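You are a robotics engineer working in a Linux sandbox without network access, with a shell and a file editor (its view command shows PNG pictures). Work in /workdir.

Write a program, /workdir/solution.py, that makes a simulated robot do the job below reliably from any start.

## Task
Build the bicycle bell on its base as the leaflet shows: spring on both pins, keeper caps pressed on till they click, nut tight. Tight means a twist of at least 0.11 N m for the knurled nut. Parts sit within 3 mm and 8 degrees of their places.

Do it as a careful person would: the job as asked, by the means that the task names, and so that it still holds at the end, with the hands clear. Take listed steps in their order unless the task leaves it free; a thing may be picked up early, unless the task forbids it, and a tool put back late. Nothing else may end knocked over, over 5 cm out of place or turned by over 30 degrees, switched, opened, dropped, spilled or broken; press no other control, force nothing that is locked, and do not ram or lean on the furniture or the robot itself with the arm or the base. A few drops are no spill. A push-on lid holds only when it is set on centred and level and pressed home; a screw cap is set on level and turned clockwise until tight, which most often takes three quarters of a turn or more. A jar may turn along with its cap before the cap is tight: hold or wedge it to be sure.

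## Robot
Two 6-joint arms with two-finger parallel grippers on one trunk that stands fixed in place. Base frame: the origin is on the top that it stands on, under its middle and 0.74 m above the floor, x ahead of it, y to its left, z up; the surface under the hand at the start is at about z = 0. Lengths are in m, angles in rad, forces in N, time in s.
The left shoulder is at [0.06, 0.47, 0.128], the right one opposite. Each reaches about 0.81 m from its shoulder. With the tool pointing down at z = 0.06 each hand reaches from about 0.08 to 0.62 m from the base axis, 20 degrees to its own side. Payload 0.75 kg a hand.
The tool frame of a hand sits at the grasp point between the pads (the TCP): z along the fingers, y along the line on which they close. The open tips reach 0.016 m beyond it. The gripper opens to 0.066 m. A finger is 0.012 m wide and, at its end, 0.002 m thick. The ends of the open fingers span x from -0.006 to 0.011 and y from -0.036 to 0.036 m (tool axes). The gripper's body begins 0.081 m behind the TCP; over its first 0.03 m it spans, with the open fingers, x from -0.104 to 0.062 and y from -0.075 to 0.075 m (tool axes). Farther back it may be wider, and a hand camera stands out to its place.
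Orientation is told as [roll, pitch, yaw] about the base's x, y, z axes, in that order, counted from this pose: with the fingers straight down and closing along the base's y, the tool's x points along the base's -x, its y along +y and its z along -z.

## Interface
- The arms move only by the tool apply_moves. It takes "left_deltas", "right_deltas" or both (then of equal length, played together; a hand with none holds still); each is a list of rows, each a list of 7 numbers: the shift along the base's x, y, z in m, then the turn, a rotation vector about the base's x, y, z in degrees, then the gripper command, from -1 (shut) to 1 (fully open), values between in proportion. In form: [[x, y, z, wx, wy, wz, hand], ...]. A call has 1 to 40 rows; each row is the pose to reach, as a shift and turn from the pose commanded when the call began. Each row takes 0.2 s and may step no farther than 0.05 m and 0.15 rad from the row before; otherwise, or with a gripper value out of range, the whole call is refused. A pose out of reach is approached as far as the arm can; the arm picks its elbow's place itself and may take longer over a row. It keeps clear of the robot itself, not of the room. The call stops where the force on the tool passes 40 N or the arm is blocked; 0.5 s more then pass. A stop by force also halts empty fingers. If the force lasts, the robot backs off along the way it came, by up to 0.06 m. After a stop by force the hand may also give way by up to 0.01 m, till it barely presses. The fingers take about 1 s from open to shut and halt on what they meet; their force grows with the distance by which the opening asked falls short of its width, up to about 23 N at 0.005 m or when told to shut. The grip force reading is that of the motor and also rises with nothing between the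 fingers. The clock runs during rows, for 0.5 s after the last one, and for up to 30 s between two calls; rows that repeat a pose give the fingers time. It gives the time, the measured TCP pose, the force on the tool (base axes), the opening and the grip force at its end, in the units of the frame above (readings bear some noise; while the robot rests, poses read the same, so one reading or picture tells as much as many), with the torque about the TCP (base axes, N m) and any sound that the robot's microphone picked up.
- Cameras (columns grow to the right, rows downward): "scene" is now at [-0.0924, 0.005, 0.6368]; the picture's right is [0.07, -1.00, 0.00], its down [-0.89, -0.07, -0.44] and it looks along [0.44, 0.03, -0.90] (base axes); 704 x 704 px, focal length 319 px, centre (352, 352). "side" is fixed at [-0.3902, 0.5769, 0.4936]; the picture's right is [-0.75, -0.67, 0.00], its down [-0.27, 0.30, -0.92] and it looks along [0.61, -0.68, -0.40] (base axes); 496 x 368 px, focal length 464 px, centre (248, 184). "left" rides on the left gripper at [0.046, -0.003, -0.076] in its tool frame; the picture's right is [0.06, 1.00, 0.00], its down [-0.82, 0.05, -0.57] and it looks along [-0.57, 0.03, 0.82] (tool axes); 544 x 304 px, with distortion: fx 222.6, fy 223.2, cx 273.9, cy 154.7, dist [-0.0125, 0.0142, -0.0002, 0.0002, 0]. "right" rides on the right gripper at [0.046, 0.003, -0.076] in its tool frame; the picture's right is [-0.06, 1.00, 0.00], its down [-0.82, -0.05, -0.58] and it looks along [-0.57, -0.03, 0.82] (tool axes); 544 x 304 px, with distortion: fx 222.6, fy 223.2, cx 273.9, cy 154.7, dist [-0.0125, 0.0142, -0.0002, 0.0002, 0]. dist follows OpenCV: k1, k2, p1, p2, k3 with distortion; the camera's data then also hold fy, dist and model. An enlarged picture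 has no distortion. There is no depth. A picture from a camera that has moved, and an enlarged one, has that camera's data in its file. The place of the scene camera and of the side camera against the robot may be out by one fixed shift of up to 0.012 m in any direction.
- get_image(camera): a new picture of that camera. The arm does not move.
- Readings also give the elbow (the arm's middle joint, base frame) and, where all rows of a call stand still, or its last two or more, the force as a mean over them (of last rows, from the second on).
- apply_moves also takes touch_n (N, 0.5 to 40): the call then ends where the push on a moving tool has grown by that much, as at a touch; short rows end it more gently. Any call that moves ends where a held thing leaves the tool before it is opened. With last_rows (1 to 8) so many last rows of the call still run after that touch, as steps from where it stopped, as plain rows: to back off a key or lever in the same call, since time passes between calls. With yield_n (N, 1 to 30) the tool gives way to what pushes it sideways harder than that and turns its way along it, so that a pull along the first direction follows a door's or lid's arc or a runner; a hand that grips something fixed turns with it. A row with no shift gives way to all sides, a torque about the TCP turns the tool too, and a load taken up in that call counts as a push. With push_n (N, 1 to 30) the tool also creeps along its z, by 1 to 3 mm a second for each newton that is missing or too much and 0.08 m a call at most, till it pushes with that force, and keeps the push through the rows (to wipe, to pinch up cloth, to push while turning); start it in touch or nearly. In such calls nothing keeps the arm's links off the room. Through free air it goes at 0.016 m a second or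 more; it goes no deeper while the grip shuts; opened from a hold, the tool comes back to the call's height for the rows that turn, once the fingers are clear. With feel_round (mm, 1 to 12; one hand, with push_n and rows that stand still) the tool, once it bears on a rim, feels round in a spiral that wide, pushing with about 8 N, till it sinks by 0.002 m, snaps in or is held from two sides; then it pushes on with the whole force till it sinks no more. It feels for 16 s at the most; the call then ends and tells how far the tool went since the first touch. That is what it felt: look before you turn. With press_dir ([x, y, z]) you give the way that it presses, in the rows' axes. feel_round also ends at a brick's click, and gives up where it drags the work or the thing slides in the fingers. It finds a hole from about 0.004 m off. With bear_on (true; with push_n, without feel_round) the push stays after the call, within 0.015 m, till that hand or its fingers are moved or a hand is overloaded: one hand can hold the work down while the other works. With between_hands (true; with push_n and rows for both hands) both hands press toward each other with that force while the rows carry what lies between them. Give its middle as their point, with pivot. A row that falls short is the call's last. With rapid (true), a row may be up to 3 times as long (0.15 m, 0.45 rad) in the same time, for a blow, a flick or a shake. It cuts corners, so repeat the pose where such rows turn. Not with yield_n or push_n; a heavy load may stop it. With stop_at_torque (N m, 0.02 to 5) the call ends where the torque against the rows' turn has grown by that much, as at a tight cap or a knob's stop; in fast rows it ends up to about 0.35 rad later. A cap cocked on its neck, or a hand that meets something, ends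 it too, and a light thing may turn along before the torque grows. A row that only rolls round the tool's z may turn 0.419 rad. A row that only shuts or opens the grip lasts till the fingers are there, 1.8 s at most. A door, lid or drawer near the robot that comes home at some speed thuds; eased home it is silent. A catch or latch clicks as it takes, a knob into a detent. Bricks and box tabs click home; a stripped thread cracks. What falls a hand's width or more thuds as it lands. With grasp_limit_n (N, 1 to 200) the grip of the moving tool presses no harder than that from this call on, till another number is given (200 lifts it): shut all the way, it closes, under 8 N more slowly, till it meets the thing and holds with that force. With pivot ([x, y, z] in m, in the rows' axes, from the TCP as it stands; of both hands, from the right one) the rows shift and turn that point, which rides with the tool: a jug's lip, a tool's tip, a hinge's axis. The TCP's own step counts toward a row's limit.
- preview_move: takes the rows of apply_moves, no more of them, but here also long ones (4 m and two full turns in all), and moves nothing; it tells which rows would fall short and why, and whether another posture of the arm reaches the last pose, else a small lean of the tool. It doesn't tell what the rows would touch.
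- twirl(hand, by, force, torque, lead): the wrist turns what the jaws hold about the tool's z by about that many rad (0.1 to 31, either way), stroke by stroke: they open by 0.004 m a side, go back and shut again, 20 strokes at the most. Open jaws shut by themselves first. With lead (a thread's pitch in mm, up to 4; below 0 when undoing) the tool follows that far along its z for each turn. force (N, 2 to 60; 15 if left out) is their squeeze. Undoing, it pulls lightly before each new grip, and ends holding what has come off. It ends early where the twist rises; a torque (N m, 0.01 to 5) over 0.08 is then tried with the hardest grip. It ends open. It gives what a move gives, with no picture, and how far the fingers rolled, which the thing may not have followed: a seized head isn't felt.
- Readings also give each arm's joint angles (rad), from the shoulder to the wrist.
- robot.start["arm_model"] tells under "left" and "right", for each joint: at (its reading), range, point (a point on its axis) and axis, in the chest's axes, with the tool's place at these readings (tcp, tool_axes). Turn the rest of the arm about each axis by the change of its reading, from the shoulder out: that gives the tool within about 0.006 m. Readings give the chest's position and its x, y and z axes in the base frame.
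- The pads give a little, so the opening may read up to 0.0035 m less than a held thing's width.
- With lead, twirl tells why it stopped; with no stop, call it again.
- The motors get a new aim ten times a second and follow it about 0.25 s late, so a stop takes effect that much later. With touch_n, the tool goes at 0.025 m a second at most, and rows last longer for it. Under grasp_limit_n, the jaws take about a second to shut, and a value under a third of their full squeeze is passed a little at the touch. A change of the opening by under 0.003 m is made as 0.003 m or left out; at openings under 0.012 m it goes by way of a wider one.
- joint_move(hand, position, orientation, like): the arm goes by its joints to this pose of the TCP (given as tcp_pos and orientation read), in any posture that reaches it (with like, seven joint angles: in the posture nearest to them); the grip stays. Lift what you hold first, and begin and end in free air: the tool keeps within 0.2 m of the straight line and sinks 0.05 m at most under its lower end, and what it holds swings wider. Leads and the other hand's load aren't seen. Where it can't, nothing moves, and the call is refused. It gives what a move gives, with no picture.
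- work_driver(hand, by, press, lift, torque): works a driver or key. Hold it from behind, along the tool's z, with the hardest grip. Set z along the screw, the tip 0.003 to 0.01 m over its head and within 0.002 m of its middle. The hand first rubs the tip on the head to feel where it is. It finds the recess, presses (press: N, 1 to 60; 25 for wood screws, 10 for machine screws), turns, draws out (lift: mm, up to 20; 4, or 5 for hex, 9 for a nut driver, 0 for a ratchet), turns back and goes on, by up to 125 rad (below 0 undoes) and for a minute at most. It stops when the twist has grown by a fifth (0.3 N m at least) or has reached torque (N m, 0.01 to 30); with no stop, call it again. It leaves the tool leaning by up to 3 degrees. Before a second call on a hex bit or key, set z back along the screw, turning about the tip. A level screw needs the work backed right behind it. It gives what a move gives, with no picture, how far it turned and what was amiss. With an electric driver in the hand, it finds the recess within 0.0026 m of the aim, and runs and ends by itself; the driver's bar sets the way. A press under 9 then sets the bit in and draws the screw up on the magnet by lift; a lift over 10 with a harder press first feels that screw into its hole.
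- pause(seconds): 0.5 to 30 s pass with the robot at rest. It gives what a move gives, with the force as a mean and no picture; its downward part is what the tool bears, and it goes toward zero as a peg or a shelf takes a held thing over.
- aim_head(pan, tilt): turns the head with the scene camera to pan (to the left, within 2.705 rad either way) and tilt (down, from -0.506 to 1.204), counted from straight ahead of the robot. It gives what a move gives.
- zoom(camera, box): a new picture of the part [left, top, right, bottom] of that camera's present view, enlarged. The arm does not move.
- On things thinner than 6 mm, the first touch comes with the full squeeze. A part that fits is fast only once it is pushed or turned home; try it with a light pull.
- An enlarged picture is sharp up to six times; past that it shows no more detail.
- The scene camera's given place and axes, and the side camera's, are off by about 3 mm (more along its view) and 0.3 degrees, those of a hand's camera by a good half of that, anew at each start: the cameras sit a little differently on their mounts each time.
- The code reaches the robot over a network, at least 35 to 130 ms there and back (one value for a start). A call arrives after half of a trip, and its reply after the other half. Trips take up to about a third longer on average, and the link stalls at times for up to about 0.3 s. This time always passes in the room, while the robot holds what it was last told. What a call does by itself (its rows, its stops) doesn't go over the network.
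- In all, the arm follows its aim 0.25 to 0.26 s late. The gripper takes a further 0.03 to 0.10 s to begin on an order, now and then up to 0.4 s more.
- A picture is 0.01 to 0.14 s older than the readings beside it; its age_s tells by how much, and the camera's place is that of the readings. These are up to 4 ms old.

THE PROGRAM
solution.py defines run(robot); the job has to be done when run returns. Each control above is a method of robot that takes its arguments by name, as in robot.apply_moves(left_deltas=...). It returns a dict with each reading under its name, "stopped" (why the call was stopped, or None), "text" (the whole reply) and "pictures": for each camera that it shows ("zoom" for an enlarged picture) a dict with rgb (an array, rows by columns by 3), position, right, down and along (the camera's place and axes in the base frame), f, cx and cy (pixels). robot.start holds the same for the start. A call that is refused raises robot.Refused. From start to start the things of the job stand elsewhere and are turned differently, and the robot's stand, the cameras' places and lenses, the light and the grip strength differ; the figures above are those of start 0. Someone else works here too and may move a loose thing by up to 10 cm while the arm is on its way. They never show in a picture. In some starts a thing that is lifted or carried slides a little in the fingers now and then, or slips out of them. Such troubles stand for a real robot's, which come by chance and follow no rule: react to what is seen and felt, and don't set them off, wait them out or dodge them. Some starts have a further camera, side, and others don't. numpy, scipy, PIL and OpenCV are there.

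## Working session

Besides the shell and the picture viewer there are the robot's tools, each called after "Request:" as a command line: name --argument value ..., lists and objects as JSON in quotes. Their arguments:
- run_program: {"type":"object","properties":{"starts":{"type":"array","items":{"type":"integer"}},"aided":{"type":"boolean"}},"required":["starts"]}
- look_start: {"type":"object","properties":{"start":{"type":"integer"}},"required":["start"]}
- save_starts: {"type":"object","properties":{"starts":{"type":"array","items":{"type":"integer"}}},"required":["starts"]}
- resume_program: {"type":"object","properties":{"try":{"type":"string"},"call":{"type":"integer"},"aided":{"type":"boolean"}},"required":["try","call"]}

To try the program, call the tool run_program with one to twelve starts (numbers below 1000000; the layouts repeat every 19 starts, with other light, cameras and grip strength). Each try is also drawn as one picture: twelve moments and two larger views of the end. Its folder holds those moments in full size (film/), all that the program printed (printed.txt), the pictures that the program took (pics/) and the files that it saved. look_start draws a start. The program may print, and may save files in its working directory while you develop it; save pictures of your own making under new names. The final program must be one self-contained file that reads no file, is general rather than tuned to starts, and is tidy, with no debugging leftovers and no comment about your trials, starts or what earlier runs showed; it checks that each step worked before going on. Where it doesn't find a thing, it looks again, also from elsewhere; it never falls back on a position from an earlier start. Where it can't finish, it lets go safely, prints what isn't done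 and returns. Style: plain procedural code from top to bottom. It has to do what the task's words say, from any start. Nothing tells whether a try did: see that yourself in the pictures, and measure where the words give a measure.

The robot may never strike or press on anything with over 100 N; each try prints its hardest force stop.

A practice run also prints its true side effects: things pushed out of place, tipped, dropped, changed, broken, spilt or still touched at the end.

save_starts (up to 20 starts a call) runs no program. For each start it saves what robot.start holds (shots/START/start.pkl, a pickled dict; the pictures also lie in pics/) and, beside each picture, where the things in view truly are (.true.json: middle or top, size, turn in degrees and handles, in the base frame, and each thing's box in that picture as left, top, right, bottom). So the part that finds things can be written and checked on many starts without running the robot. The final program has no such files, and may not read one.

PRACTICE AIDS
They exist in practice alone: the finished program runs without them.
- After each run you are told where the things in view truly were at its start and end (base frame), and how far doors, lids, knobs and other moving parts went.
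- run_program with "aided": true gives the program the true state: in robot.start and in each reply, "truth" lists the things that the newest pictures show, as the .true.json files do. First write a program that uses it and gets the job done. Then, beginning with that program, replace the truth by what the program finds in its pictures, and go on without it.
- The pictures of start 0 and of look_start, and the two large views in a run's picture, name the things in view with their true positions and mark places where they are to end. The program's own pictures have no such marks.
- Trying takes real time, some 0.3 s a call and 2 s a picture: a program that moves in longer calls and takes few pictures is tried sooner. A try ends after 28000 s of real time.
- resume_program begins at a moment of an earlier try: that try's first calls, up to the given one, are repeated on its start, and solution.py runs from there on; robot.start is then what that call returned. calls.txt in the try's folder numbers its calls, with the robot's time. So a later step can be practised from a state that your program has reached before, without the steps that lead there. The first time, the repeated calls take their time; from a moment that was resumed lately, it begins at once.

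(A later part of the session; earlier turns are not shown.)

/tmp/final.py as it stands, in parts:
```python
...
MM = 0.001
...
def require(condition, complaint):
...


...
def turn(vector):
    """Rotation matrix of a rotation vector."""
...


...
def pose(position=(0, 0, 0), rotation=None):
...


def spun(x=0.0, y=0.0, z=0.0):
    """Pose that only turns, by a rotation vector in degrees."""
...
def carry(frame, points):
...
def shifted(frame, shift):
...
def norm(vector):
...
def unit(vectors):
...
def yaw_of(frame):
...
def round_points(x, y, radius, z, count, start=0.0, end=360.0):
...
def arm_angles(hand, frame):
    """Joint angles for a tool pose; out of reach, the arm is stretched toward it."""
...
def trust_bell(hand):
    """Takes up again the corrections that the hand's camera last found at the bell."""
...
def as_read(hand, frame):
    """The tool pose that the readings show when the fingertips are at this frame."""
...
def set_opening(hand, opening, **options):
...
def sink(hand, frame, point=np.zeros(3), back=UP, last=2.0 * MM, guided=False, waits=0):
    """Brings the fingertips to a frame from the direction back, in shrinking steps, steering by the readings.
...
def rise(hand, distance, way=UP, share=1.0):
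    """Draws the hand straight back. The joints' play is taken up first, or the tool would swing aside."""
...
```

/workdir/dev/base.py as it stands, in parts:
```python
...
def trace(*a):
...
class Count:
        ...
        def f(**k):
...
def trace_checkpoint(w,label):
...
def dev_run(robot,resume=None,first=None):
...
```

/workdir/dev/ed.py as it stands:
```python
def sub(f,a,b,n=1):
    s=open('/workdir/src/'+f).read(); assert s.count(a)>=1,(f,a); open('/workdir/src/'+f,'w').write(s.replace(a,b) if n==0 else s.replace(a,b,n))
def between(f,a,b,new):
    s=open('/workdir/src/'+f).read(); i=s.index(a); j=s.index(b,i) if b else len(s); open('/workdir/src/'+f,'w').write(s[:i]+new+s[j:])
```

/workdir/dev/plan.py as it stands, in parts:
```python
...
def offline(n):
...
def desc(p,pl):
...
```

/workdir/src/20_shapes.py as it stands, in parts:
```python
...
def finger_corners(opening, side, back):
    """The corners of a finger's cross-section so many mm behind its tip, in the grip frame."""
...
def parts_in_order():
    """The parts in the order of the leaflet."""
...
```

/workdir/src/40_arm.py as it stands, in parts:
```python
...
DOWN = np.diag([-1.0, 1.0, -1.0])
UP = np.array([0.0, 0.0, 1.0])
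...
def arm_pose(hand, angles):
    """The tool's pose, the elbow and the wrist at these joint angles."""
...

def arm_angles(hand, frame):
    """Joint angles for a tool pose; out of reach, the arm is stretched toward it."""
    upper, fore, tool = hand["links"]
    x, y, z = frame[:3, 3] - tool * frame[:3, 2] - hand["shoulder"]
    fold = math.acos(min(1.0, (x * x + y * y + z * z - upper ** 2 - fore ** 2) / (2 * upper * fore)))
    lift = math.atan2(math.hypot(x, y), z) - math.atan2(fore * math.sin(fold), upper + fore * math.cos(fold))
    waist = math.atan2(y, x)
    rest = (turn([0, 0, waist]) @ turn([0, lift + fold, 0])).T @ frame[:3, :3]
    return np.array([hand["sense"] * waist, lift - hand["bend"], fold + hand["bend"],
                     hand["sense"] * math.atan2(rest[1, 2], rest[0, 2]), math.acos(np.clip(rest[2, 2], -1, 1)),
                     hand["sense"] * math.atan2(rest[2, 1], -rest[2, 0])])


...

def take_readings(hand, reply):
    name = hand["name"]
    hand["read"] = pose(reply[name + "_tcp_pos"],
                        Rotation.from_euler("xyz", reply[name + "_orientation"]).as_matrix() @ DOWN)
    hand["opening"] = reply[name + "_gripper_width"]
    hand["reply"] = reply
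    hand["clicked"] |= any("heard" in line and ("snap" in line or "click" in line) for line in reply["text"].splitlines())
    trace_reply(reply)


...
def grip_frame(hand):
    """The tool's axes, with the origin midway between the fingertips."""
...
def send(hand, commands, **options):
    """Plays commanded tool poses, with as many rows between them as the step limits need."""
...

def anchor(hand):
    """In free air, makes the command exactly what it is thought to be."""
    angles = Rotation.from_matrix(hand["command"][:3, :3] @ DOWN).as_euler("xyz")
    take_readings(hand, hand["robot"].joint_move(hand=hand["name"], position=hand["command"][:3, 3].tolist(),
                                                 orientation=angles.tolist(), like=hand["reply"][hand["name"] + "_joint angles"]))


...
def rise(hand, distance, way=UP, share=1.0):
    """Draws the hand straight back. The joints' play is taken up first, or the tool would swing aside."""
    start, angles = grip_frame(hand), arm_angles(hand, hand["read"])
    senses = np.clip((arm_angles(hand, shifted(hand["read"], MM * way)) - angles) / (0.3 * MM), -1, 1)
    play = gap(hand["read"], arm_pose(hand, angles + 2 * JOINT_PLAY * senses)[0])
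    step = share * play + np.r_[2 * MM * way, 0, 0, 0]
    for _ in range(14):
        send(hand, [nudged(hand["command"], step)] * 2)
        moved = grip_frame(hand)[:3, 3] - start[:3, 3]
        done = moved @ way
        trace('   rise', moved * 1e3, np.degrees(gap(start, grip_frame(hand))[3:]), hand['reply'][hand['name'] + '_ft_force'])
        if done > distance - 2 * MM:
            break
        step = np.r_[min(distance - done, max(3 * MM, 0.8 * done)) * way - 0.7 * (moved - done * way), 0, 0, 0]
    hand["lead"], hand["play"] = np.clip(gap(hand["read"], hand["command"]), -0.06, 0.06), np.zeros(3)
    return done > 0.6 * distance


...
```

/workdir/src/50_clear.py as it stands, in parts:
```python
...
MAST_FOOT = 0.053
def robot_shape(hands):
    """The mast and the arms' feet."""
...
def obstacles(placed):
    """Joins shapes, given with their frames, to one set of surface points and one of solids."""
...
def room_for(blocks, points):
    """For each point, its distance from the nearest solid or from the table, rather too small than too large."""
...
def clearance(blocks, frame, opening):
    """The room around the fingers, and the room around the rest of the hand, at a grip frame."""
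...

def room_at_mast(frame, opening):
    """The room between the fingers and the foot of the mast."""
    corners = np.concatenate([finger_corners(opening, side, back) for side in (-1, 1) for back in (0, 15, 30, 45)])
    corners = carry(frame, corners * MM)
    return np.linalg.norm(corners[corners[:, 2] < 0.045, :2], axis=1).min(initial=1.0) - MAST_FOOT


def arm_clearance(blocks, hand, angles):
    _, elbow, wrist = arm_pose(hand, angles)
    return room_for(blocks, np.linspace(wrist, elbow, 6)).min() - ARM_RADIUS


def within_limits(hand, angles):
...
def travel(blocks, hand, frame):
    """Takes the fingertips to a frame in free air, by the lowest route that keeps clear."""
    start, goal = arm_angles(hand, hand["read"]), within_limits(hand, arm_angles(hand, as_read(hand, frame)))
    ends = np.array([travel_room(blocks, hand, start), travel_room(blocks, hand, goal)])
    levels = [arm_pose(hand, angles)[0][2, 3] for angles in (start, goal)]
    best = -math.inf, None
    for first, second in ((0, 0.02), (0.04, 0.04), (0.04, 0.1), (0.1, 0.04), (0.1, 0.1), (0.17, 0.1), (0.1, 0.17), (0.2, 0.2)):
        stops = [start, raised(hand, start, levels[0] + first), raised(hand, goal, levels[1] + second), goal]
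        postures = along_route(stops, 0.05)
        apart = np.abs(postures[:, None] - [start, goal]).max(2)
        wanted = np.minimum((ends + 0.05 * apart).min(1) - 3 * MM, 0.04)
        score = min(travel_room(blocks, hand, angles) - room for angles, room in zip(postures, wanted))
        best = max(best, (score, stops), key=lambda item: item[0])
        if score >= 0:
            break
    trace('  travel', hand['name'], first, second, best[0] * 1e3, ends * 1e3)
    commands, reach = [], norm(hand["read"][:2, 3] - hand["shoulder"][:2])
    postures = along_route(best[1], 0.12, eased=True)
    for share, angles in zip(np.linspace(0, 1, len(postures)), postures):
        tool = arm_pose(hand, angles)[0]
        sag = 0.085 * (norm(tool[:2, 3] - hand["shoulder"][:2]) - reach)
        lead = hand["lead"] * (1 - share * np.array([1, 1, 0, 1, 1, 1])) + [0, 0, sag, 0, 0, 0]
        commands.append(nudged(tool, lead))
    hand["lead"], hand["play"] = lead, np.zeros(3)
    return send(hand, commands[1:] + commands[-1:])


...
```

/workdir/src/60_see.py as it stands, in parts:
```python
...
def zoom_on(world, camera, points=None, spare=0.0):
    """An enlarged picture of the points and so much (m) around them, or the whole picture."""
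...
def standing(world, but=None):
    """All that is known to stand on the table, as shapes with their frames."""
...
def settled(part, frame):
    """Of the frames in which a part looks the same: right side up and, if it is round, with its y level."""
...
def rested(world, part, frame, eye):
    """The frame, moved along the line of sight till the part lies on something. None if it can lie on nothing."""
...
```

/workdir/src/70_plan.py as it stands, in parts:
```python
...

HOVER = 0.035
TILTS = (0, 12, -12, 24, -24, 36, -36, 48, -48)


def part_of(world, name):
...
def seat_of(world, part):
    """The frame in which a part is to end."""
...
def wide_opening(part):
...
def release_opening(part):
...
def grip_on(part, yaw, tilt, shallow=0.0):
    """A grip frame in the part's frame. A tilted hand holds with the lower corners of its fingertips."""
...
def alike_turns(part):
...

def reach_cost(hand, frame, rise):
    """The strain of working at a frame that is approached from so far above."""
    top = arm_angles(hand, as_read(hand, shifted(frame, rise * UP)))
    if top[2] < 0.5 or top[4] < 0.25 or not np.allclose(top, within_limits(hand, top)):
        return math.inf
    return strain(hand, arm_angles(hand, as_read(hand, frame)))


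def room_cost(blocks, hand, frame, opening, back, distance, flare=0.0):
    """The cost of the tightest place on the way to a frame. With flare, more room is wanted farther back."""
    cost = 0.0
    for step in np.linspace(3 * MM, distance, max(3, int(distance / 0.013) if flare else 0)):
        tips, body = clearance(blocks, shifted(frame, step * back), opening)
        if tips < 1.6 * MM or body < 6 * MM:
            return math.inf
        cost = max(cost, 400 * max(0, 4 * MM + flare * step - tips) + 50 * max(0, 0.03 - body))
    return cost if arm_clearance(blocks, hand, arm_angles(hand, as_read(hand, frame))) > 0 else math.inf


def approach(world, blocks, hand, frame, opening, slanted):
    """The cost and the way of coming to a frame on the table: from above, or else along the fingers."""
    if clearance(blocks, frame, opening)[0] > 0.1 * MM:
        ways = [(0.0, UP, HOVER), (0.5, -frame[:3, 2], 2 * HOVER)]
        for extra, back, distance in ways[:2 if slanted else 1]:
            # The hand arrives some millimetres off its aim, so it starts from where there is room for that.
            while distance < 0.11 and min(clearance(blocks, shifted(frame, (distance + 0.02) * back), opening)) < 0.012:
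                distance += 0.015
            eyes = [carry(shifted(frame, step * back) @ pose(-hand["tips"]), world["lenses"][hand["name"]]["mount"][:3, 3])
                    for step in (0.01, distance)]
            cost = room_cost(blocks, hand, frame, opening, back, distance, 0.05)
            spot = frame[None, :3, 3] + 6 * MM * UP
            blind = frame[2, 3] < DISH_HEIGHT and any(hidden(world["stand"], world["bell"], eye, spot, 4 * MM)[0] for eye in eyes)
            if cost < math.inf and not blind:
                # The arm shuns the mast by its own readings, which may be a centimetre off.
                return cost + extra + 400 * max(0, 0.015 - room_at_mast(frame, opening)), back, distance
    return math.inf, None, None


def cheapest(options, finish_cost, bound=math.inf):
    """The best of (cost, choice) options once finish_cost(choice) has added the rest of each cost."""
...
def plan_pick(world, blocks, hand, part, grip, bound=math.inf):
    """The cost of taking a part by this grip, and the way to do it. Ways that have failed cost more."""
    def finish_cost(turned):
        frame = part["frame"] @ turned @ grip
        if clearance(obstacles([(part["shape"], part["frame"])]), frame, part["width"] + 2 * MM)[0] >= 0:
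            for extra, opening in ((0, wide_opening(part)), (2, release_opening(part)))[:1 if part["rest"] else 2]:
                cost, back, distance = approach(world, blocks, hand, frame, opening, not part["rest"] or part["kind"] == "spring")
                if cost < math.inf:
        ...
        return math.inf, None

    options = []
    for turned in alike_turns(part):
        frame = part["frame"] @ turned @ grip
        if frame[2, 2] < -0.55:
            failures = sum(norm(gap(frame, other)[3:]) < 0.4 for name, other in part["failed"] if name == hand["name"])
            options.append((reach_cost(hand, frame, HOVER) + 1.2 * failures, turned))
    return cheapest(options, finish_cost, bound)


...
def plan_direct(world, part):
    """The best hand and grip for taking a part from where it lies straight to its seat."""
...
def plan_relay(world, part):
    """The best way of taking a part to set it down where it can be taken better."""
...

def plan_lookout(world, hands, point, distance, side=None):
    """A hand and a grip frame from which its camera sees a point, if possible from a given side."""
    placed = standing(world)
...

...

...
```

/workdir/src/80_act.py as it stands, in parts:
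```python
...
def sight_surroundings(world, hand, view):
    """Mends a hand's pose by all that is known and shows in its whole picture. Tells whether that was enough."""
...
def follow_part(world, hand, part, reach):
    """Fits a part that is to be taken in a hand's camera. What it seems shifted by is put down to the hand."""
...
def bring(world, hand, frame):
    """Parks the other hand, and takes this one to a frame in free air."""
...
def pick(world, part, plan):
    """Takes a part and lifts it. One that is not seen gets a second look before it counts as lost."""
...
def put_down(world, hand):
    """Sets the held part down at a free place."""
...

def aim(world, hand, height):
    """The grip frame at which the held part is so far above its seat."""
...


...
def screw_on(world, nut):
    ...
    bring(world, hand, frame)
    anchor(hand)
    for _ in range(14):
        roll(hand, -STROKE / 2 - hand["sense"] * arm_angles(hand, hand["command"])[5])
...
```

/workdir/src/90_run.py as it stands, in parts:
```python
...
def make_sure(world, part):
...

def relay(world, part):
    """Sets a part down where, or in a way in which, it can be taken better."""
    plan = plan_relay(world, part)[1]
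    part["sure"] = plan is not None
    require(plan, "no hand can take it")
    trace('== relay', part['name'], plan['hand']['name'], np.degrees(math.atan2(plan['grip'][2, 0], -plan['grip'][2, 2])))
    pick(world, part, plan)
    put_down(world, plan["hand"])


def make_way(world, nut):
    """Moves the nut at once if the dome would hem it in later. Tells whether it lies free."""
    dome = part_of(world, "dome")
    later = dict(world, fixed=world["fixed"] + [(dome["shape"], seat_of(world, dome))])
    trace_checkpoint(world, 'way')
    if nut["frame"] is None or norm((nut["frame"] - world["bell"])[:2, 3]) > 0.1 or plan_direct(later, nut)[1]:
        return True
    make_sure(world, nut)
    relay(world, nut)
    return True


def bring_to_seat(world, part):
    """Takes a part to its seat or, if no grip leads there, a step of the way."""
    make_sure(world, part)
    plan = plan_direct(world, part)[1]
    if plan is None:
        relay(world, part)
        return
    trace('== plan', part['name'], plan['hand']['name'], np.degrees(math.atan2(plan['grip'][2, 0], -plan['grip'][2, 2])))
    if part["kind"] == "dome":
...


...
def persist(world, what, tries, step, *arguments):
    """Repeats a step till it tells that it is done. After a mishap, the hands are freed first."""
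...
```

```bash
cd /workdir; cat > /tmp/t.py <<'E'
exec(open('/workdir/dev/plan.py').read().split("if __name__")[0])
def land(w,p):
    O=obstacles(standing(w,p)); R=[]
    for tilt in range(-60,61,6):
      for roll_ in (0,-12,12):
        for yaw in range(0,360,10):
            F=p['frame']@pose([0,0,p['band']])@spun(z=yaw)@spun(x=roll_)@pose([0,0,-p['band']])@grip_on(p,0,tilt); op=release_opening(p)+2*MM
            t,b=clearance(O,shifted(F,3*MM*UP),op)
            if t>0 and b>3*MM: R.append((room_at_mast(F,op)*1e3,t*1e3,b*1e3,tilt,roll_,yaw,*[reach_cost(h,F,HOVER) for h in w['hands'].values()],*F[:2,2],*F[:2,1]))
    R=np.array(sorted(R,key=lambda r:-min(r[0]/2,r[1],r[2]/2))); R=R[np.minimum(R[:,6],R[:,7])<99]; print(len(R)); print(R[:8].round(1)); print(R[R[:,4]==0][:6].round(1))
w=offline(8); land(w,w['parts'][-1]); print(w['parts'][-1]['frame'][:3,3],w['bell'][:3,3],yaw_of(w['bell']))
w,_=pickle.load(open(sorted(glob.glob('runs/025_start7/ck_*.pkl'),key=lambda f:int(f.split('_')[-1][:-4]))[6],'rb')); w['fixed'][0]=(robot_shape(w['hands'].values()),np.eye(4))
land(w,w['parts'][3]); print(yaw_of(w['parts'][3]['frame']))
E
python /tmp/t.py
```

```text
20
[[  5.6   4.6   9.8 -54.    0.  250.    inf   6.4   0.2   0.8  -1.    0.2]
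 [  4.    4.5  16.3 -48.    0.  250.    inf   6.6   0.2   0.7  -1.    0.2]
 [  5.9   1.9   6.8 -54.  -12.  260.    inf   6.3   0.2   0.8  -1.    0.1]
 [  4.9   1.9   6.8 -54.   12.  230.    inf   6.3   0.4   0.7  -0.8   0.5]
 [  5.2   1.9  17.4 -42.   12.  230.    inf   6.4   0.2   0.6  -0.8   0.5]
 [  5.8   1.9   7.8  24.  -12.   50.    inf   6.    0.1   0.4   0.8  -0.5]
 [  5.1   1.9  14.5 -48.   12.  230.    inf   6.2   0.3   0.7  -0.8   0.5]
 [  8.    1.9  17.3 -48.   12.  240.    inf   7.2   0.2   0.7  -0.9   0.4]]
[[  5.6   4.6   9.8 -54.    0.  250.    inf   6.4   0.2   0.8  -1.    0.2]
 [  4.    4.5  16.3 -48.    0.  250.    inf   6.6   0.2   0.7  -1.    0.2]
 [  2.    2.7   9.8 -54.    0.  240.    inf   6.    0.3   0.7  -0.9   0.4]
 [  1.1   1.5   9.   42.    0.   60.    inf   6.3   0.3   0.6   0.9  -0.4]
 [  1.    1.7  19.2 -48.    0.  240.    inf   6.2   0.3   0.7  -0.9   0.4]
 [  0.3   0.5   5.9  36.    0.   60.    inf   6.2   0.2   0.5   0.9  -0.4]]
[ 0.069 -0.037  0.   ] [ 0.133 -0.039  0.078] 89.94091161138925
10
[[  3.5   4.5   5.7  12.    0.  270.    0.1   0.2  -0.2  -0.1  -0.7   0.7]
 [  1.3   1.9   5.6 -12.  -12.   90.    0.1   0.1  -0.3   0.    0.7  -0.7]
 [  1.1   2.3   3.1  12.   12.  280.    0.1   0.1  -0.3  -0.   -0.8   0.6]
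 [  0.8   1.6   5.9  12.    0.  280.    0.1   0.4  -0.1  -0.2  -0.8   0.6]
 [  0.7   0.9   6.3  12.  -12.  280.    0.4   1.4   0.   -0.3  -0.8   0.6]
 [  0.5   0.5   7.5  12.   12.  240.    0.1   0.1  -0.3   0.2  -0.2   1. ]
 [  0.5   1.5   5.7   6.   12.  280.    0.1   0.1  -0.2   0.   -0.8   0.6]
 [ -0.1   0.8   9.3 -30.   12.  100.    6.1   inf  -0.2  -0.5   0.8  -0.6]]
[[  3.5   4.5   5.7  12.    0.  270.    0.1   0.2  -0.2  -0.1  -0.7   0.7]
 [  0.8   1.6   5.9  12.    0.  280.    0.1   0.4  -0.1  -0.2  -0.8   0.6]
 [ -0.2   0.8   6.5 -30.    0.  100.    0.6   inf  -0.3  -0.4   0.8  -0.6]]
132.87077526382168
```

```bash
cd /workdir; python - <<'E'
exec(open('dev/ed.py').read())
sub('70_plan.py','def plan_lookout','''def plan_shove(world, part):
    """A hand, a grip frame and a shift with which the shut fingertips push a hemmed-in part into the open."""
    others, around = obstacles(standing(world, part)), obstacles(standing(world))
    skin, middle = obstacles([(part["shape"], part["frame"])])["points"], carry(part["frame"], part["middle"])
    level, options = skin[:, 2].min(), []
    for heading in range(0, 360, 15):
        way = spun(z=heading)[:3, 0]
        if min(room_for(others, skin[::4] + share * SHOVE * way + 2 * MM * UP).min() for share in (0.3, 0.6, 1)) < 0.5 * MM:
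            continue
        end = middle + SHOVE * way
        room = room_for(others, np.array([[*end[:2], z] for z in (0.045, 0.08, 0.11)])).min()
        far = min(norm((end - hand["shoulder"])[:2]) for hand in world["hands"].values())
        behind = ((middle - skin[skin[:, 2] < level + 0.012]) @ way).max() + 9 * MM
        for hand, lean, sway, roll_by in itertools.product(world["hands"].values(), (0, 15, 30, 45, -10), (0, 15, -15, 30, -30, 45, -45), range(0, 360, 45)):
            axes = spun(z=heading) @ spun(y=-lean) @ spun(x=sway) @ spun(z=roll_by) @ pose(rotation=DOWN)
            height = level + min(4 * MM, 0.5 * (middle[2] - level)) + 5 * MM * abs(axes[2, 0])
            frame = shifted(axes, [*(middle - behind * way)[:2], height])
            cost = 100 * max(0, 0.045 - room) + 40 * max(0, far - 0.52) + (sway / 40) ** 2 + (lean / 45) ** 2 + 0.7 * (roll_by % 90 > 0)
            options.append((cost, (hand, frame, SHOVE * way)))

    def finish_cost(choice):
        hand, frame, shift = choice
        cost = max(reach_cost(hand, frame, HOVER), reach_cost(hand, shifted(frame, shift), HOVER))
        for share, blocks in ((0, around), (0.5, others), (1, others)):
            if cost < math.inf:
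                place = shifted(frame, share * shift)
                cost += (room_cost(blocks, hand, place, 0.0, -frame[:3, 2], 2 * HOVER) + 400 * max(0, 0.015 - room_at_mast(place, 0.0))) / 2
        return cost, choice

    return cheapest(options, finish_cost, 12)


def plan_lookout''')
sub('70_plan.py','HOVER = 0.035\n','HOVER = 0.035\nSHOVE = 0.04\n')
E
cat > /tmp/t.py <<'E'
exec(open('/workdir/dev/plan.py').read().split("if __name__")[0])
def show(w,p):
    t0=time.time(); c,pl=plan_shove(w,p); print(c,time.time()-t0)
    if pl:
        h,F,s=pl; print(h['name'],F.round(3),s,room_at_mast(F,0),room_at_mast(shifted(F,s),0),clearance(obstacles(standing(w,p)),shifted(F,3*MM*UP),0),arm_angles(h,as_read(h,F)))
        p['frame']=shifted(p['frame'],s*.8)
        for f in (plan_direct,plan_relay):
            c,pl=f(w,p); print(c,pl and (desc(p,pl),room_at_mast(p['frame']@pl['grip'],pl['opening'])))
w=offline(8); show(w,w['parts'][-1])
w,_=pickle.load(open(sorted(glob.glob('runs/025_start7/ck_*.pkl'),key=lambda f:int(f.split('_')[-1][:-4]))[6],'rb')); w['fixed'][0]=(robot_shape(w['hands'].values()),np.eye(4))
for p,f in zip(w['parts'],parts_in_order()): p['shallows']=f['shallows']
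w['parts'][3]['failed']=[]; show(w,w['parts'][3])
E
python /tmp/t.py
```

```text
inf 15.744784355163574
inf 18.091197967529297
```

```bash
cd /workdir; cat > /tmp/t.py <<'E'
exec(open('/workdir/dev/plan.py').read().split("if __name__")[0])
def land(w,p):
    others, around = obstacles(standing(w,p)), obstacles(standing(w)); mid=carry(p['frame'],p['middle']); skin=obstacles([(p["shape"], p["frame"])])["points"]; R=[]
    for heading in range(0,360,15):
        way=spun(z=heading)[:3,0]
        fr=min(room_for(others, skin[::4] + s * .03 * way + 2 * MM * UP).min() for s in (0.3, 0.6, 1))
        if fr<.0005: continue
        behind = ((mid - skin[skin[:, 2] < 0.012]) @ way).max() + 9 * MM; P=mid-behind*way; P[2]=.006
        n=0
        for az,t,r in itertools.product(range(0,360,20),(0,12,24,36,48,58),range(0,360,20)):
            if t==0 and az: continue
            F=pose(P)@spun(z=az)@spun(y=-t)@spun(z=r)@pose(rotation=DOWN)
            if room_at_mast(F,0)<.004: continue
            a=clearance(around,F,0)
            if a[0]<.002 or a[1]<.004: continue
            b=clearance(others,shifted(F,way*.025),0); c=clearance(around,shifted(F,-F[:3,2]*.04),0)
            R.append((heading,az,t,r,room_at_mast(F,0)*1e3,a[0]*1e3,a[1]*1e3,min(b)*1e3,min(c)*1e3,*[reach_cost(h,F,HOVER) for h in w['hands'].values()]))
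    R=np.array(sorted(R,key=lambda r:-min(r[4]/2,2*r[5],r[6]/2,2*r[7],r[8]/2))); R=R[np.minimum(R[:,-1],R[:,-2])<99]; print(len(R),set(R[:,0])); print(R[:12].round(1))
if sys.argv[1]=='8':
    w=offline(8); land(w,w['parts'][-1])
else:
    w,_=pickle.load(open(sorted(glob.glob('runs/025_start7/ck_*.pkl'),key=lambda f:int(f.split('_')[-1][:-4]))[6],'rb')); w['fixed'][0]=(robot_shape(w['hands'].values()),np.eye(4))
    land(w,w['parts'][3])
E
python /tmp/t.py 8 > /tmp/a.txt & python /tmp/t.py 7; wait; cat /tmp/a.txt
```

```text
296 {np.float64(120.0), np.float64(105.0), np.float64(315.0), np.float64(135.0)}
[[120.  120.   36.  240.   14.7   3.7  15.6   3.7  24.    1.4   0.8]
 [135.  120.   36.  240.   22.9   3.7  13.5   3.7  26.9   1.    0.7]
 [135.  140.   12.  240.   18.5   4.   12.9   4.   23.8   0.    0.1]
 [120.  200.   12.  160.   14.4   3.5  11.8   3.   21.5   0.1   0. ]
 [315.  260.   24.  240.   11.3   4.1  16.1   4.4  21.9   5.9   inf]
 [120.  160.   12.  220.   11.2   5.   12.5   3.4  18.    0.1   0.1]
 [120.  220.   12.  140.   13.4   2.8  12.2   3.8  20.9   0.1   0. ]
 [315.  260.   24.  260.   12.9   2.7  20.8   3.9  22.5   5.9   inf]
 [120.  180.   12.  180.   14.7   4.3  10.9   3.3  21.8   0.1   0.1]
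 [120.  160.   12.  200.   14.3   4.9  14.4   2.7  21.5   0.1   0.1]
 [135.  120.   24.  240.   22.4   3.6  10.7   4.2  25.8   0.    0.3]
 [315.  260.   24.   60.   10.6   3.4  15.8   4.4  21.9   5.9   inf]]
318 {np.float64(0.0), np.float64(105.0), np.float64(75.0), np.float64(15.0), np.float64(90.0), np.float64(255.0)}
[[ 75.   60.   24.  100.   13.3   5.   18.7   3.5  24.5   inf   0.7]
 [ 75.   80.   24.  140.   23.5   3.4  15.    3.3  31.4   inf   5.9]
 [ 75.   60.   36.  300.   17.8   3.7  18.9   3.2  23.8   inf   1.1]
 [ 75.   60.   36.  240.   22.6   3.7  18.6   3.1  27.3   inf   1.1]
 [ 75.   60.   36.  200.   17.7   2.9  21.5   2.9  24.9   inf   1.1]
 [ 75.   60.   36.  100.   15.2   4.5  27.2   2.8  24.5   inf   1.1]
 [ 75.   60.   24.  300.   15.7   4.4  13.5   2.7  23.3   inf   0.7]
 [ 75.   80.   24.  120.   18.7   4.4  10.2   3.5  27.4   inf   5.9]
 [ 75.   60.   24.  220.   16.8   3.2  14.9   2.5  22.4   inf   0.7]
 [ 90.   60.   36.  300.   21.    3.7  21.6   2.5  26.8   inf   1.1]
 [105.   80.   24.  100.   22.8   5.   11.5   2.4  18.9   inf   5.9]
 [ 90.   80.   24.  140.   26.4   4.   13.3   2.4  31.4   inf   5.9]]
```

```bash
cd /workdir; sed -i 's/for heading in range(0,360,15):/for heading in range(230,300,10):/; s/range(0,360,20),(0,12,24,36,48,58),range(0,360,20)/range(0,360,10),(0,8,16,24,32,40,48,58),range(0,360,15)/; s/if a\[0\]<.002 or/if a[0]<.001 or/' /tmp/t.py; time python /tmp/t.py 8
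```

```text
Traceback (most recent call last):
  File "/tmp/t.py", line 20, in <module>
    w=offline(8); land(w,w['parts'][-1])
                  ~~~~^^^^^^^^^^^^^^^^^^
  File "/tmp/t.py", line 18, in land
    R=np.array(sorted(R,key=lambda r:-min(r[4]/2,2*r[5],r[6]/2,2*r[7],r[8]/2))); R=R[np.minimum(R[:,-1],R[:,-2])<99]; print(len(R),set(R[:,0])); print(R[:12].round(1))
                                                                                                ~^^^^^^
IndexError: too many indices for array: array is 1-dimensional, but 2 were indexed

real	0m51.432s
user	0m50.798s
sys	0m1.616s
```

```bash
cd /workdir; cat > /tmp/t.py <<'E'
exec(open('/workdir/dev/plan.py').read().split("if __name__")[0])
w=offline(8); print(w['hands']['right']['limits'],w['hands']['right']['sense'],w['hands']['left']['sense'])
E
python /tmp/t.py; for s in 1 4 5 7 8 9 11 12; do grep "  fixed" runs/025_start$s/dbg.txt | sed -n '2p;4p' | sed 's/.*\] \[\(.*\)\] \[\(.*\)\]/\1 |\2/' | tr -s ' ' | paste -sd' '; done
```

```text
[[-3.054  3.054]
 [-1.815  1.222]
 [ 0.035  3.107]
 [-3.054  3.054]
 [-1.833  2.199]
 [-3.054  3.054]] 1.0 -1.0
 0.59 4.2 -2.31 | 0.17 0.38 -1.33 -5.27 6.94 2.73 | 0.95 -2.42 1.47
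3.92 1.94 1.35 |-0.96 -0.75 0.14  5.22 -4.62 4.31 |2.18 0.7 0.93
-0.48 5.22 4.96 |-1.5 2.02 1.1  -2.6 -1.38 6.5 |-0.56 -0.36 0.84
-2.12 -3.74 -1.4 |-0.54 0.11 1.8  -6.32 -5.16 0.05 | 2.46 -0.92 -2.92
 0.65 -0.69 0.54 | 0.77 -0.44 -2.48 -3.15 -0.4 2.64 | 4.64 -1.47 0.7 
-1.23 2.98 -6.49 | 0.57 -0.72 -2.85 -4.75 -0.45 4.69 | 3.81 -0.66 -0.18
-0.25 -0.25 -0.03 | 0.43 -1.1 -2.88  4.46 -3.25 0.88 |1.97 1.39 0.26
-0.77 7. 1.97 | 1.15 0.8 -3.56 -5.2 6.9 8.46 | 4.74 -2.06 -1.5 
```

```bash
cd /workdir; python - <<'E'
exec(open('dev/ed.py').read())
between('40_arm.py','def arm_angles','def take_readings','''def arm_angles(hand, frame, wrist=0):
    """Joint angles for a tool pose; out of reach, the arm is stretched toward it.

    The wrist bends to the side that the sign of wrist gives, or else to that which asks less roll of the forearm."""
    upper, fore, tool = hand["links"]
    x, y, z = frame[:3, 3] - tool * frame[:3, 2] - hand["shoulder"]
    fold = math.acos(min(1.0, (x * x + y * y + z * z - upper ** 2 - fore ** 2) / (2 * upper * fore)))
    lift = math.atan2(math.hypot(x, y), z) - math.atan2(fore * math.sin(fold), upper + fore * math.cos(fold))
    waist = math.atan2(y, x)
    rest = (turn([0, 0, waist]) @ turn([0, lift + fold, 0])).T @ frame[:3, :3]
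    side = math.copysign(1, wrist or rest[0, 2])
    return np.array([hand["sense"] * waist, lift - hand["bend"], fold + hand["bend"],
                     hand["sense"] * math.atan2(side * rest[1, 2], side * rest[0, 2]),
                     side * math.acos(np.clip(rest[2, 2], -1, 1)),
                     hand["sense"] * math.atan2(side * rest[2, 1], -side * rest[2, 0])])


def angles_now(hand, frame):
    """Joint angles for a tool pose near the present one."""
    return arm_angles(hand, frame, hand["reply"][hand["name"] + "_joint angles"][5])


def strain(hand, angles):
    """How awkward a posture is: 0 when easy, infinite where the arm cannot work."""
    spare = np.minimum(angles - hand["limits"][:, 0], hand["limits"][:, 1] - angles).min()
    if spare < 0.05 or angles[2] < 0.6 or abs(angles[4]) < 0.3:
        return math.inf
    return (4 * max(0, 1.05 - angles[2]) + 4 * max(0, 0.25 - spare) + 2 * max(0, 0.8 - abs(angles[4]))
            + 0.3 * abs(angles[3]) + 2 * (angles[4] < 0) + 3 * (abs(angles[4]) < 0.4))


''')
sub('40_arm.py','''def anchor(hand):
    """In free air, makes the command exactly what it is thought to be."""
    angles = Rotation.from_matrix(hand["command"][:3, :3] @ DOWN).as_euler("xyz")
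    take_readings(hand, hand["robot"].joint_move(hand=hand["name"], position=hand["command"][:3, 3].tolist(),
                                                 orientation=angles.tolist(), like=hand["reply"][hand["name"] + "_joint angles"]))''','''def by_joints(hand, command, angles):
    """In free air, goes to a tool pose in the posture nearest to the angles. The command is then known exactly."""
    orientation = Rotation.from_matrix(command[:3, :3] @ DOWN).as_euler("xyz")
    take_readings(hand, hand["robot"].joint_move(hand=hand["name"], position=command[:3, 3].tolist(),
                                                 orientation=orientation.tolist(), like=np.insert(angles, 2, 0).tolist()))
    hand["command"], hand["parked"] = command, False''')
sub('80_act.py','    anchor(hand)\n','    by_joints(hand, hand["command"], angles_now(hand, hand["command"]))\n')
sub('40_arm.py','''    start, angles = grip_frame(hand), arm_angles(hand, hand["read"])
    senses = np.clip((arm_angles(hand, shifted(hand["read"], MM * way)) - angles)''','''    start, angles = grip_frame(hand), angles_now(hand, hand["read"])
    senses = np.clip((angles_now(hand, shifted(hand["read"], MM * way)) - angles)''')
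sub('50_clear.py','start, goal = arm_angles(hand, hand["read"]), ','start, goal = angles_now(hand, hand["read"]), ')
sub('50_clear.py','''    return send(hand, commands[1:] + commands[-1:])
''','''    # Where the wrist is nearly straight, a tool pose does not tell which way it is to bend on.
    straight = np.minimum(np.abs(postures[:-1, 4]), np.abs(postures[1:, 4])) < 0.2
    for near, group in itertools.groupby(zip(straight, commands[1:], postures[1:]), key=lambda item: item[0]):
        if near:
            for _, command, angles in group:
                by_joints(hand, pose(command[:3, 3], arm_pose(hand, angles)[0][:3, :3]), angles)
        else:
            rows = [command for _, command, _ in group]
            send(hand, rows + rows[-1:])
''')
between('70_plan.py','def reach_cost','def room_cost','''def reach_cost(hand, frame, rise):
    """The strain of working at a frame that is approached from so far above."""
    angles = arm_angles(hand, as_read(hand, frame))
    top = arm_angles(hand, as_read(hand, shifted(frame, rise * UP)), angles[4])
    if top[2] < 0.5 or abs(top[4]) < 0.25 or abs(top[3] - angles[3]) > 0.7 or (top != within_limits(hand, top)).any():
        return math.inf
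    return strain(hand, angles)


''')
E
grep -n "travel(" src/*.py
cat > /tmp/t.py <<'E'
exec(open('/workdir/dev/plan.py').read().split("if __name__")[0])
for n in (8,):
    w=offline(n); nut=w['parts'][-1]
    dome=part_of(w,'dome'); later=dict(w,fixed=w['fixed']+[(dome['shape'],seat_of(w,dome))])
    for W in (later,w):
        c,pl=plan_relay(W,nut); F=nut['frame']@pl['grip']; print(c,desc(nut,pl),F.round(2),room_at_mast(F,pl['opening']),pl['opening'],arm_angles(pl['hand'],as_read(pl['hand'],F)),pl['back'],pl['distance'])
E
python /tmp/t.py; python dev/plan.py "[4,12,9,1]" nut,rotor
```

```text
src/50_clear.py:100:def travel(blocks, hand, frame):
src/50_clear.py:137:        travel(blocks, hand, pose([*hand["shoulder"][:2] + [0.2, 0], 0.23], DOWN))
src/80_act.py:171:    travel(obstacles(standing(world)), hand, frame)
9.071823283915574 nuR-54s [[-0.02 -1.    0.02  0.07]
 [-0.59  0.03  0.81 -0.03]
 [-0.81  0.   -0.59  0.01]
 [ 0.    0.    0.    1.  ]] 0.008674858860482679 0.026000000000000002 [ 1.555  0.254  2.444  0.018 -0.499 -0.01 ] [-0.021 -0.809  0.588] 0.07
9.043058292865101 nuR-54s [[-0.02 -1.    0.02  0.07]
 [-0.59  0.03  0.81 -0.03]
 [-0.81  0.   -0.59  0.01]
 [ 0.    0.    0.    1.  ]] 0.008674858860482679 0.026000000000000002 [ 1.555  0.254  2.444  0.018 -0.499 -0.01 ] [-0.021 -0.809  0.588] 0.07
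4: roR0(0.0) [nuR140(6.7)>[27  2  2]] [nuR-48(2.8)>[22  2  1]] nuR0(0.0) Sr0.0 15s
12: roR12(0.3) [nuR48(3.3)>[12 -6  0]] nuR0(0.1) Sr0.0 8s
9: [roL-72(4.2)>[22  6  1]] roR-12(0.7) nuR0(0.1) Sr0.0 4s
1: roL24(1.3) nuL0(1.0) Sl0.0 4s
```

```bash
cd /workdir; python - <<'E'
exec(open('dev/ed.py').read())
between('70_plan.py','def plan_shove','def plan_lookout','''def plan_shove(world, part):
    """A hand, a grip frame and a shift with which the shut fingertips push a hemmed-in part into the open."""
    others, around = obstacles(standing(world, part)), obstacles(standing(world))
    skin, middle = obstacles([(part["shape"], part["frame"])])["points"], carry(part["frame"], part["middle"])
    level, options = skin[:, 2].min(), []
    slants = [(0, 0), *itertools.product((12, 24, 36, 48), range(-90, 91, 30))]
    for heading in range(0, 360, 15):
        way = spun(z=heading)[:3, 0]
        if min(room_for(others, skin[::4] + share * SHOVE * way + 2 * MM * UP).min() for share in (0.3, 0.6, 1)) < 0:
            continue
        end = (middle + SHOVE * way)[:2]
        room = room_for(others, np.array([[*end, z] for z in (0.045, 0.08, 0.11)])).min()
        far = min(norm(end - hand["shoulder"][:2]) for hand in world["hands"].values())
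        start = middle - way * (((middle - skin[skin[:, 2] < level + 0.012]) @ way).max() + 9 * MM)
        for (lean, sway), yaw in itertools.product(slants, range(0, 360, 30)):
            axes = spun(z=heading + sway) @ spun(y=-lean) @ spun(z=yaw - sway) @ pose(rotation=DOWN)
            frame = shifted(axes, [*start[:2], level + 1.5 * MM + 5 * MM * abs(axes[2, 0])])
            cost = 100 * max(0, 0.045 - room) + 40 * max(0, far - 0.52) + (lean / 40) ** 2 + 0.5 * (yaw % 90 > 0)
            options += [(cost, (hand, frame, SHOVE * way)) for hand in world["hands"].values()]

    def finish_cost(choice):
        hand, frame, shift = choice
        cost = 0.0
        for blocks, place in ((around, frame), (others, shifted(frame, shift))):
            cost += reach_cost(hand, place, HOVER) / 2 + mast_cost(place, 0.0)
            if cost < math.inf:
                cost += room_cost(blocks, hand, place, 0.0, -frame[:3, 2], 2 * HOVER)
        return cost, choice

    return cheapest(options, finish_cost)[1]


''')
sub('70_plan.py','''                # The arm shuns the mast by its own readings, which may be a centimetre off.
                return cost + extra + 400 * max(0, 0.015 - room_at_mast(frame, opening)), back, distance''','''                return cost + extra + mast_cost(frame, opening), back, distance''')
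between('50_clear.py','def room_at_mast','def arm_clearance','')
sub('70_plan.py','def approach','''def mast_cost(frame, opening):
    """The cost of fingers near the mast's foot, which the arm shuns by readings that may be a centimetre off."""
    corners = np.concatenate([finger_corners(opening, side, back) for side in (-1, 1) for back in (0, 15, 30, 45)])
    corners = carry(frame, corners * MM)
    return 400 * max(0, MAST_FOOT + 0.015 - np.linalg.norm(corners[corners[:, 2] < 0.045, :2], axis=1).min(initial=1))


def approach''')
sub('70_plan.py','SHOVE = 0.04','SHOVE = 0.035')
between('70_plan.py','''    def finish_cost(turned):
        frame = part["frame"] @ turned @ grip
''','''    options = []
    for turned in alike_turns(part):
        frame = part["frame"] @ turned @ grip
        if''','''    def finish_cost(choice):
        turned, opening = choice
        frame = part["frame"] @ turned @ grip
        if clearance(itself, frame, part["width"] + 2 * MM)[0] < 0:
            return math.inf, None
        cost, back, distance = approach(world, blocks, hand, frame, opening, not part["rest"] or part["kind"] == "spring")
        return cost, dict(hand=hand, grip=turned @ grip, turned=turned, back=back, distance=distance, opening=opening)

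    itself = obstacles([(part["shape"], part["frame"])])
''')
sub('70_plan.py','''            options.append((reach_cost(hand, frame, HOVER) + 1.2 * failures, turned))
''','''            cost = reach_cost(hand, frame, HOVER) + 1.2 * failures
            options.append((cost, (turned, wide_opening(part))))
            if not part["rest"]:
                options.append((cost + 0.9, (turned, release_opening(part))))
''')
between('90_run.py','def relay','def bring_to_seat','''def relay(world, part):
    """Sets a part down where it can be taken better or, if no hand can take it, pushes it there."""
    plan = plan_relay(world, part)[1]
    if plan and len(part["failed"]) < 4:
        trace('== relay', part['name'], plan['hand']['name'], np.degrees(math.atan2(plan['grip'][2, 0], -plan['grip'][2, 2])))
        pick(world, part, plan)
        put_down(world, plan["hand"])
        return
    part["sure"], part["failed"] = False, []
    push = plan_shove(world, part)
    require(push, "no hand can take it")
    trace('== shove', part['name'], push[0]['name'], push[2])
    shove(world, part, *push)


def make_way(world, nut):
    """Moves the nut at once if the dome would hem it in later. Tells whether that is settled."""
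    trace_checkpoint(world, 'way')
    if nut["frame"] is None or norm((nut["frame"] - world["bell"])[:2, 3]) > 0.1:
        return True
    make_sure(world, nut)
    dome = nut["host"]
    lying, dome["frame"] = dome["frame"], seat_of(world, dome)
    cost, dome["frame"] = plan_direct(world, nut)[0], lying
    if cost > 4:
        relay(world, nut)
    return True


''')
sub('80_act.py','def aim(','''def shove(world, part, hand, frame, shift):
    """Pushes a part along the table with the shut fingertips."""
    back = -frame[:3, 2]
    trust_bell(hand)
    set_opening(hand, 0.0, grasp_limit_n=200)
    bring(world, hand, shifted(frame, 2 * HOVER * back))
    sight_surroundings(world, hand, zoom_on(world, hand["name"]))
    for reach, height, last in ((0.015, 0.02, 4 * MM), (4 * MM, 0.0, 2 * MM)):
        follow_part(world, hand, part, reach)
        require(sink(hand, shifted(frame, height * back), back=back, last=last) < 4 * MM, "the fingers did not get behind it")
    short = sink(hand, shifted(frame, shift), back=-unit(shift), last=5 * MM)
    part["frame"], part["rest"] = shifted(part["frame"], unit(shift) * max(0, norm(shift) - short - 6 * MM)), None
    rise(hand, 2 * HOVER, back)


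def aim(''')
E
cat > /tmp/t.py <<'E'
exec(open('/workdir/dev/plan.py').read().split("if __name__")[0])
def show(w,p):
    t0=time.time(); pl=plan_shove(w,p); print(time.time()-t0)
    if pl:
        h,F,s=pl; print(h['name'],F.round(3),s,mast_cost(F,0),clearance(obstacles(standing(w,p)),shifted(F,3*MM*UP),0),arm_angles(h,as_read(h,F)))
        p['frame']=shifted(p['frame'],s*.8)
        for f in (plan_direct,plan_relay):
            c,pl=f(w,p); print(c,pl and (desc(p,pl),mast_cost(p['frame']@pl['grip'],pl['opening'])))
w=offline(8); c,pl=plan_relay(w,w['parts'][-1]); print(c,pl['opening']); show(w,w['parts'][-1])
w,_=pickle.load(open(sorted(glob.glob('runs/025_start7/ck_*.pkl'),key=lambda f:int(f.split('_')[-1][:-4]))[6],'rb')); w['fixed'][0]=(robot_shape(w['hands'].values()),np.eye(4))
for p,f in zip(w['parts'],parts_in_order()): p['shallows']=f['shallows']
w['parts'][3]['failed']=[]; show(w,w['parts'][3])
E
python /tmp/t.py
```

```text
9.043058292865105 0.026000000000000002
14.986578702926636
right [[-0.173 -0.966  0.192  0.064]
 [-0.646  0.259  0.718 -0.054]
 [-0.743  0.    -0.669  0.005]
 [ 0.     0.     0.     1.   ]] [0.009 0.034 0.   ] 0 (np.float64(0.0046609136011923616), np.float64(0.020530583935281906)) [ 1.713  0.195  2.432  0.833 -0.406 -0.512]
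inf None
inf None
18.862905263900757
left [[ 0.966 -0.236 -0.105  0.028]
 [-0.259 -0.882 -0.393  0.062]
 [ 0.     0.407 -0.914  0.002]
 [ 0.     0.     0.     1.   ]] [ 0.025 -0.025  0.   ] 0.9782488851292515 (np.float64(0.0037882108746173497), np.float64(0.01996357997297045)) [ 1.588  0.163  2.195  0.284  0.378 -2.106]
1.6395349773283354 ('roL12', np.float64(0.7421555430882965))
1.6056072091803355 ('roR6', 0)
```

```bash
cd /workdir; python - <<'E'
exec(open('dev/ed.py').read())
sub('70_plan.py','return 400 * max(0, MAST_FOOT','return 700 * max(0, MAST_FOOT')
sub('70_plan.py','''        end = (middle + SHOVE * way)[:2]
        room = room_for(others, np.array([[*end, z] for z in (0.045, 0.08, 0.11)])).min()
''','''        end = (middle + SHOVE * way)[:2]
        crowded = crowding(others, part, end, level)
        if crowded > 0.9 * crowding(others, part, middle[:2], level):
            continue
''')
sub('70_plan.py','cost = 100 * max(0, 0.045 - room) + 40','cost = crowded + 40')
sub('70_plan.py','def plan_shove','''def crowding(blocks, part, spot, level):
    """How much stands beside and above a part that lies at a spot."""
    beside = room_for(blocks, round_points(*spot, part["radius"] + 0.01, level + 4 * MM, 12))
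    above = room_for(blocks, np.array([[*spot, z] for z in (0.06, 0.08, 0.11)]))
    return 0.3 * (beside < 0).sum() + 100 * max(0, 0.045 - above.min())


def plan_shove''')
E
python /tmp/t.py; cat > solution.py <<'E'
exec(open('/workdir/dev/base.py').read())
def run(robot): dev_run(robot)
E
cp solution.py dev/stub.py; python dev/build.py | head -20
```

```text
10.555051256473579 0.021
3.5464751720428467
14.583574056625366
left [[ 0.966 -0.236 -0.105  0.028]
 [-0.259 -0.882 -0.393  0.062]
 [ 0.     0.407 -0.914  0.002]
 [ 0.     0.     0.     1.   ]] [ 0.025 -0.025  0.   ] 1.71193554897619 (np.float64(0.0037882108746173497), np.float64(0.01996357997297045)) [ 1.588  0.163  2.195  0.284  0.378 -2.106]
1.7508198400598554 ('roL12', 0)
1.6056072091803355 ('roR6', 0)
unused top: set()
shadow in add_prism {'corner'}
shadow in outlines {'low', 'high'}
shadow in edge_peaks {'slide'}
shadow in sink {'askew', 'play'}
shadow in rise {'play'}
shadow in zoom_on {'low', 'high'}
shadow in lying_poses {'roll'}
shadow in identify {'rise'}
shadow in reach_cost {'rise'}
shadow in plan_seat {'rise', 'seat'}
shadow in plan_direct {'grips'}
shadow in sight_surroundings {'twist'}
shadow in sight_bell {'seat'}
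lines 2328 long 26
```

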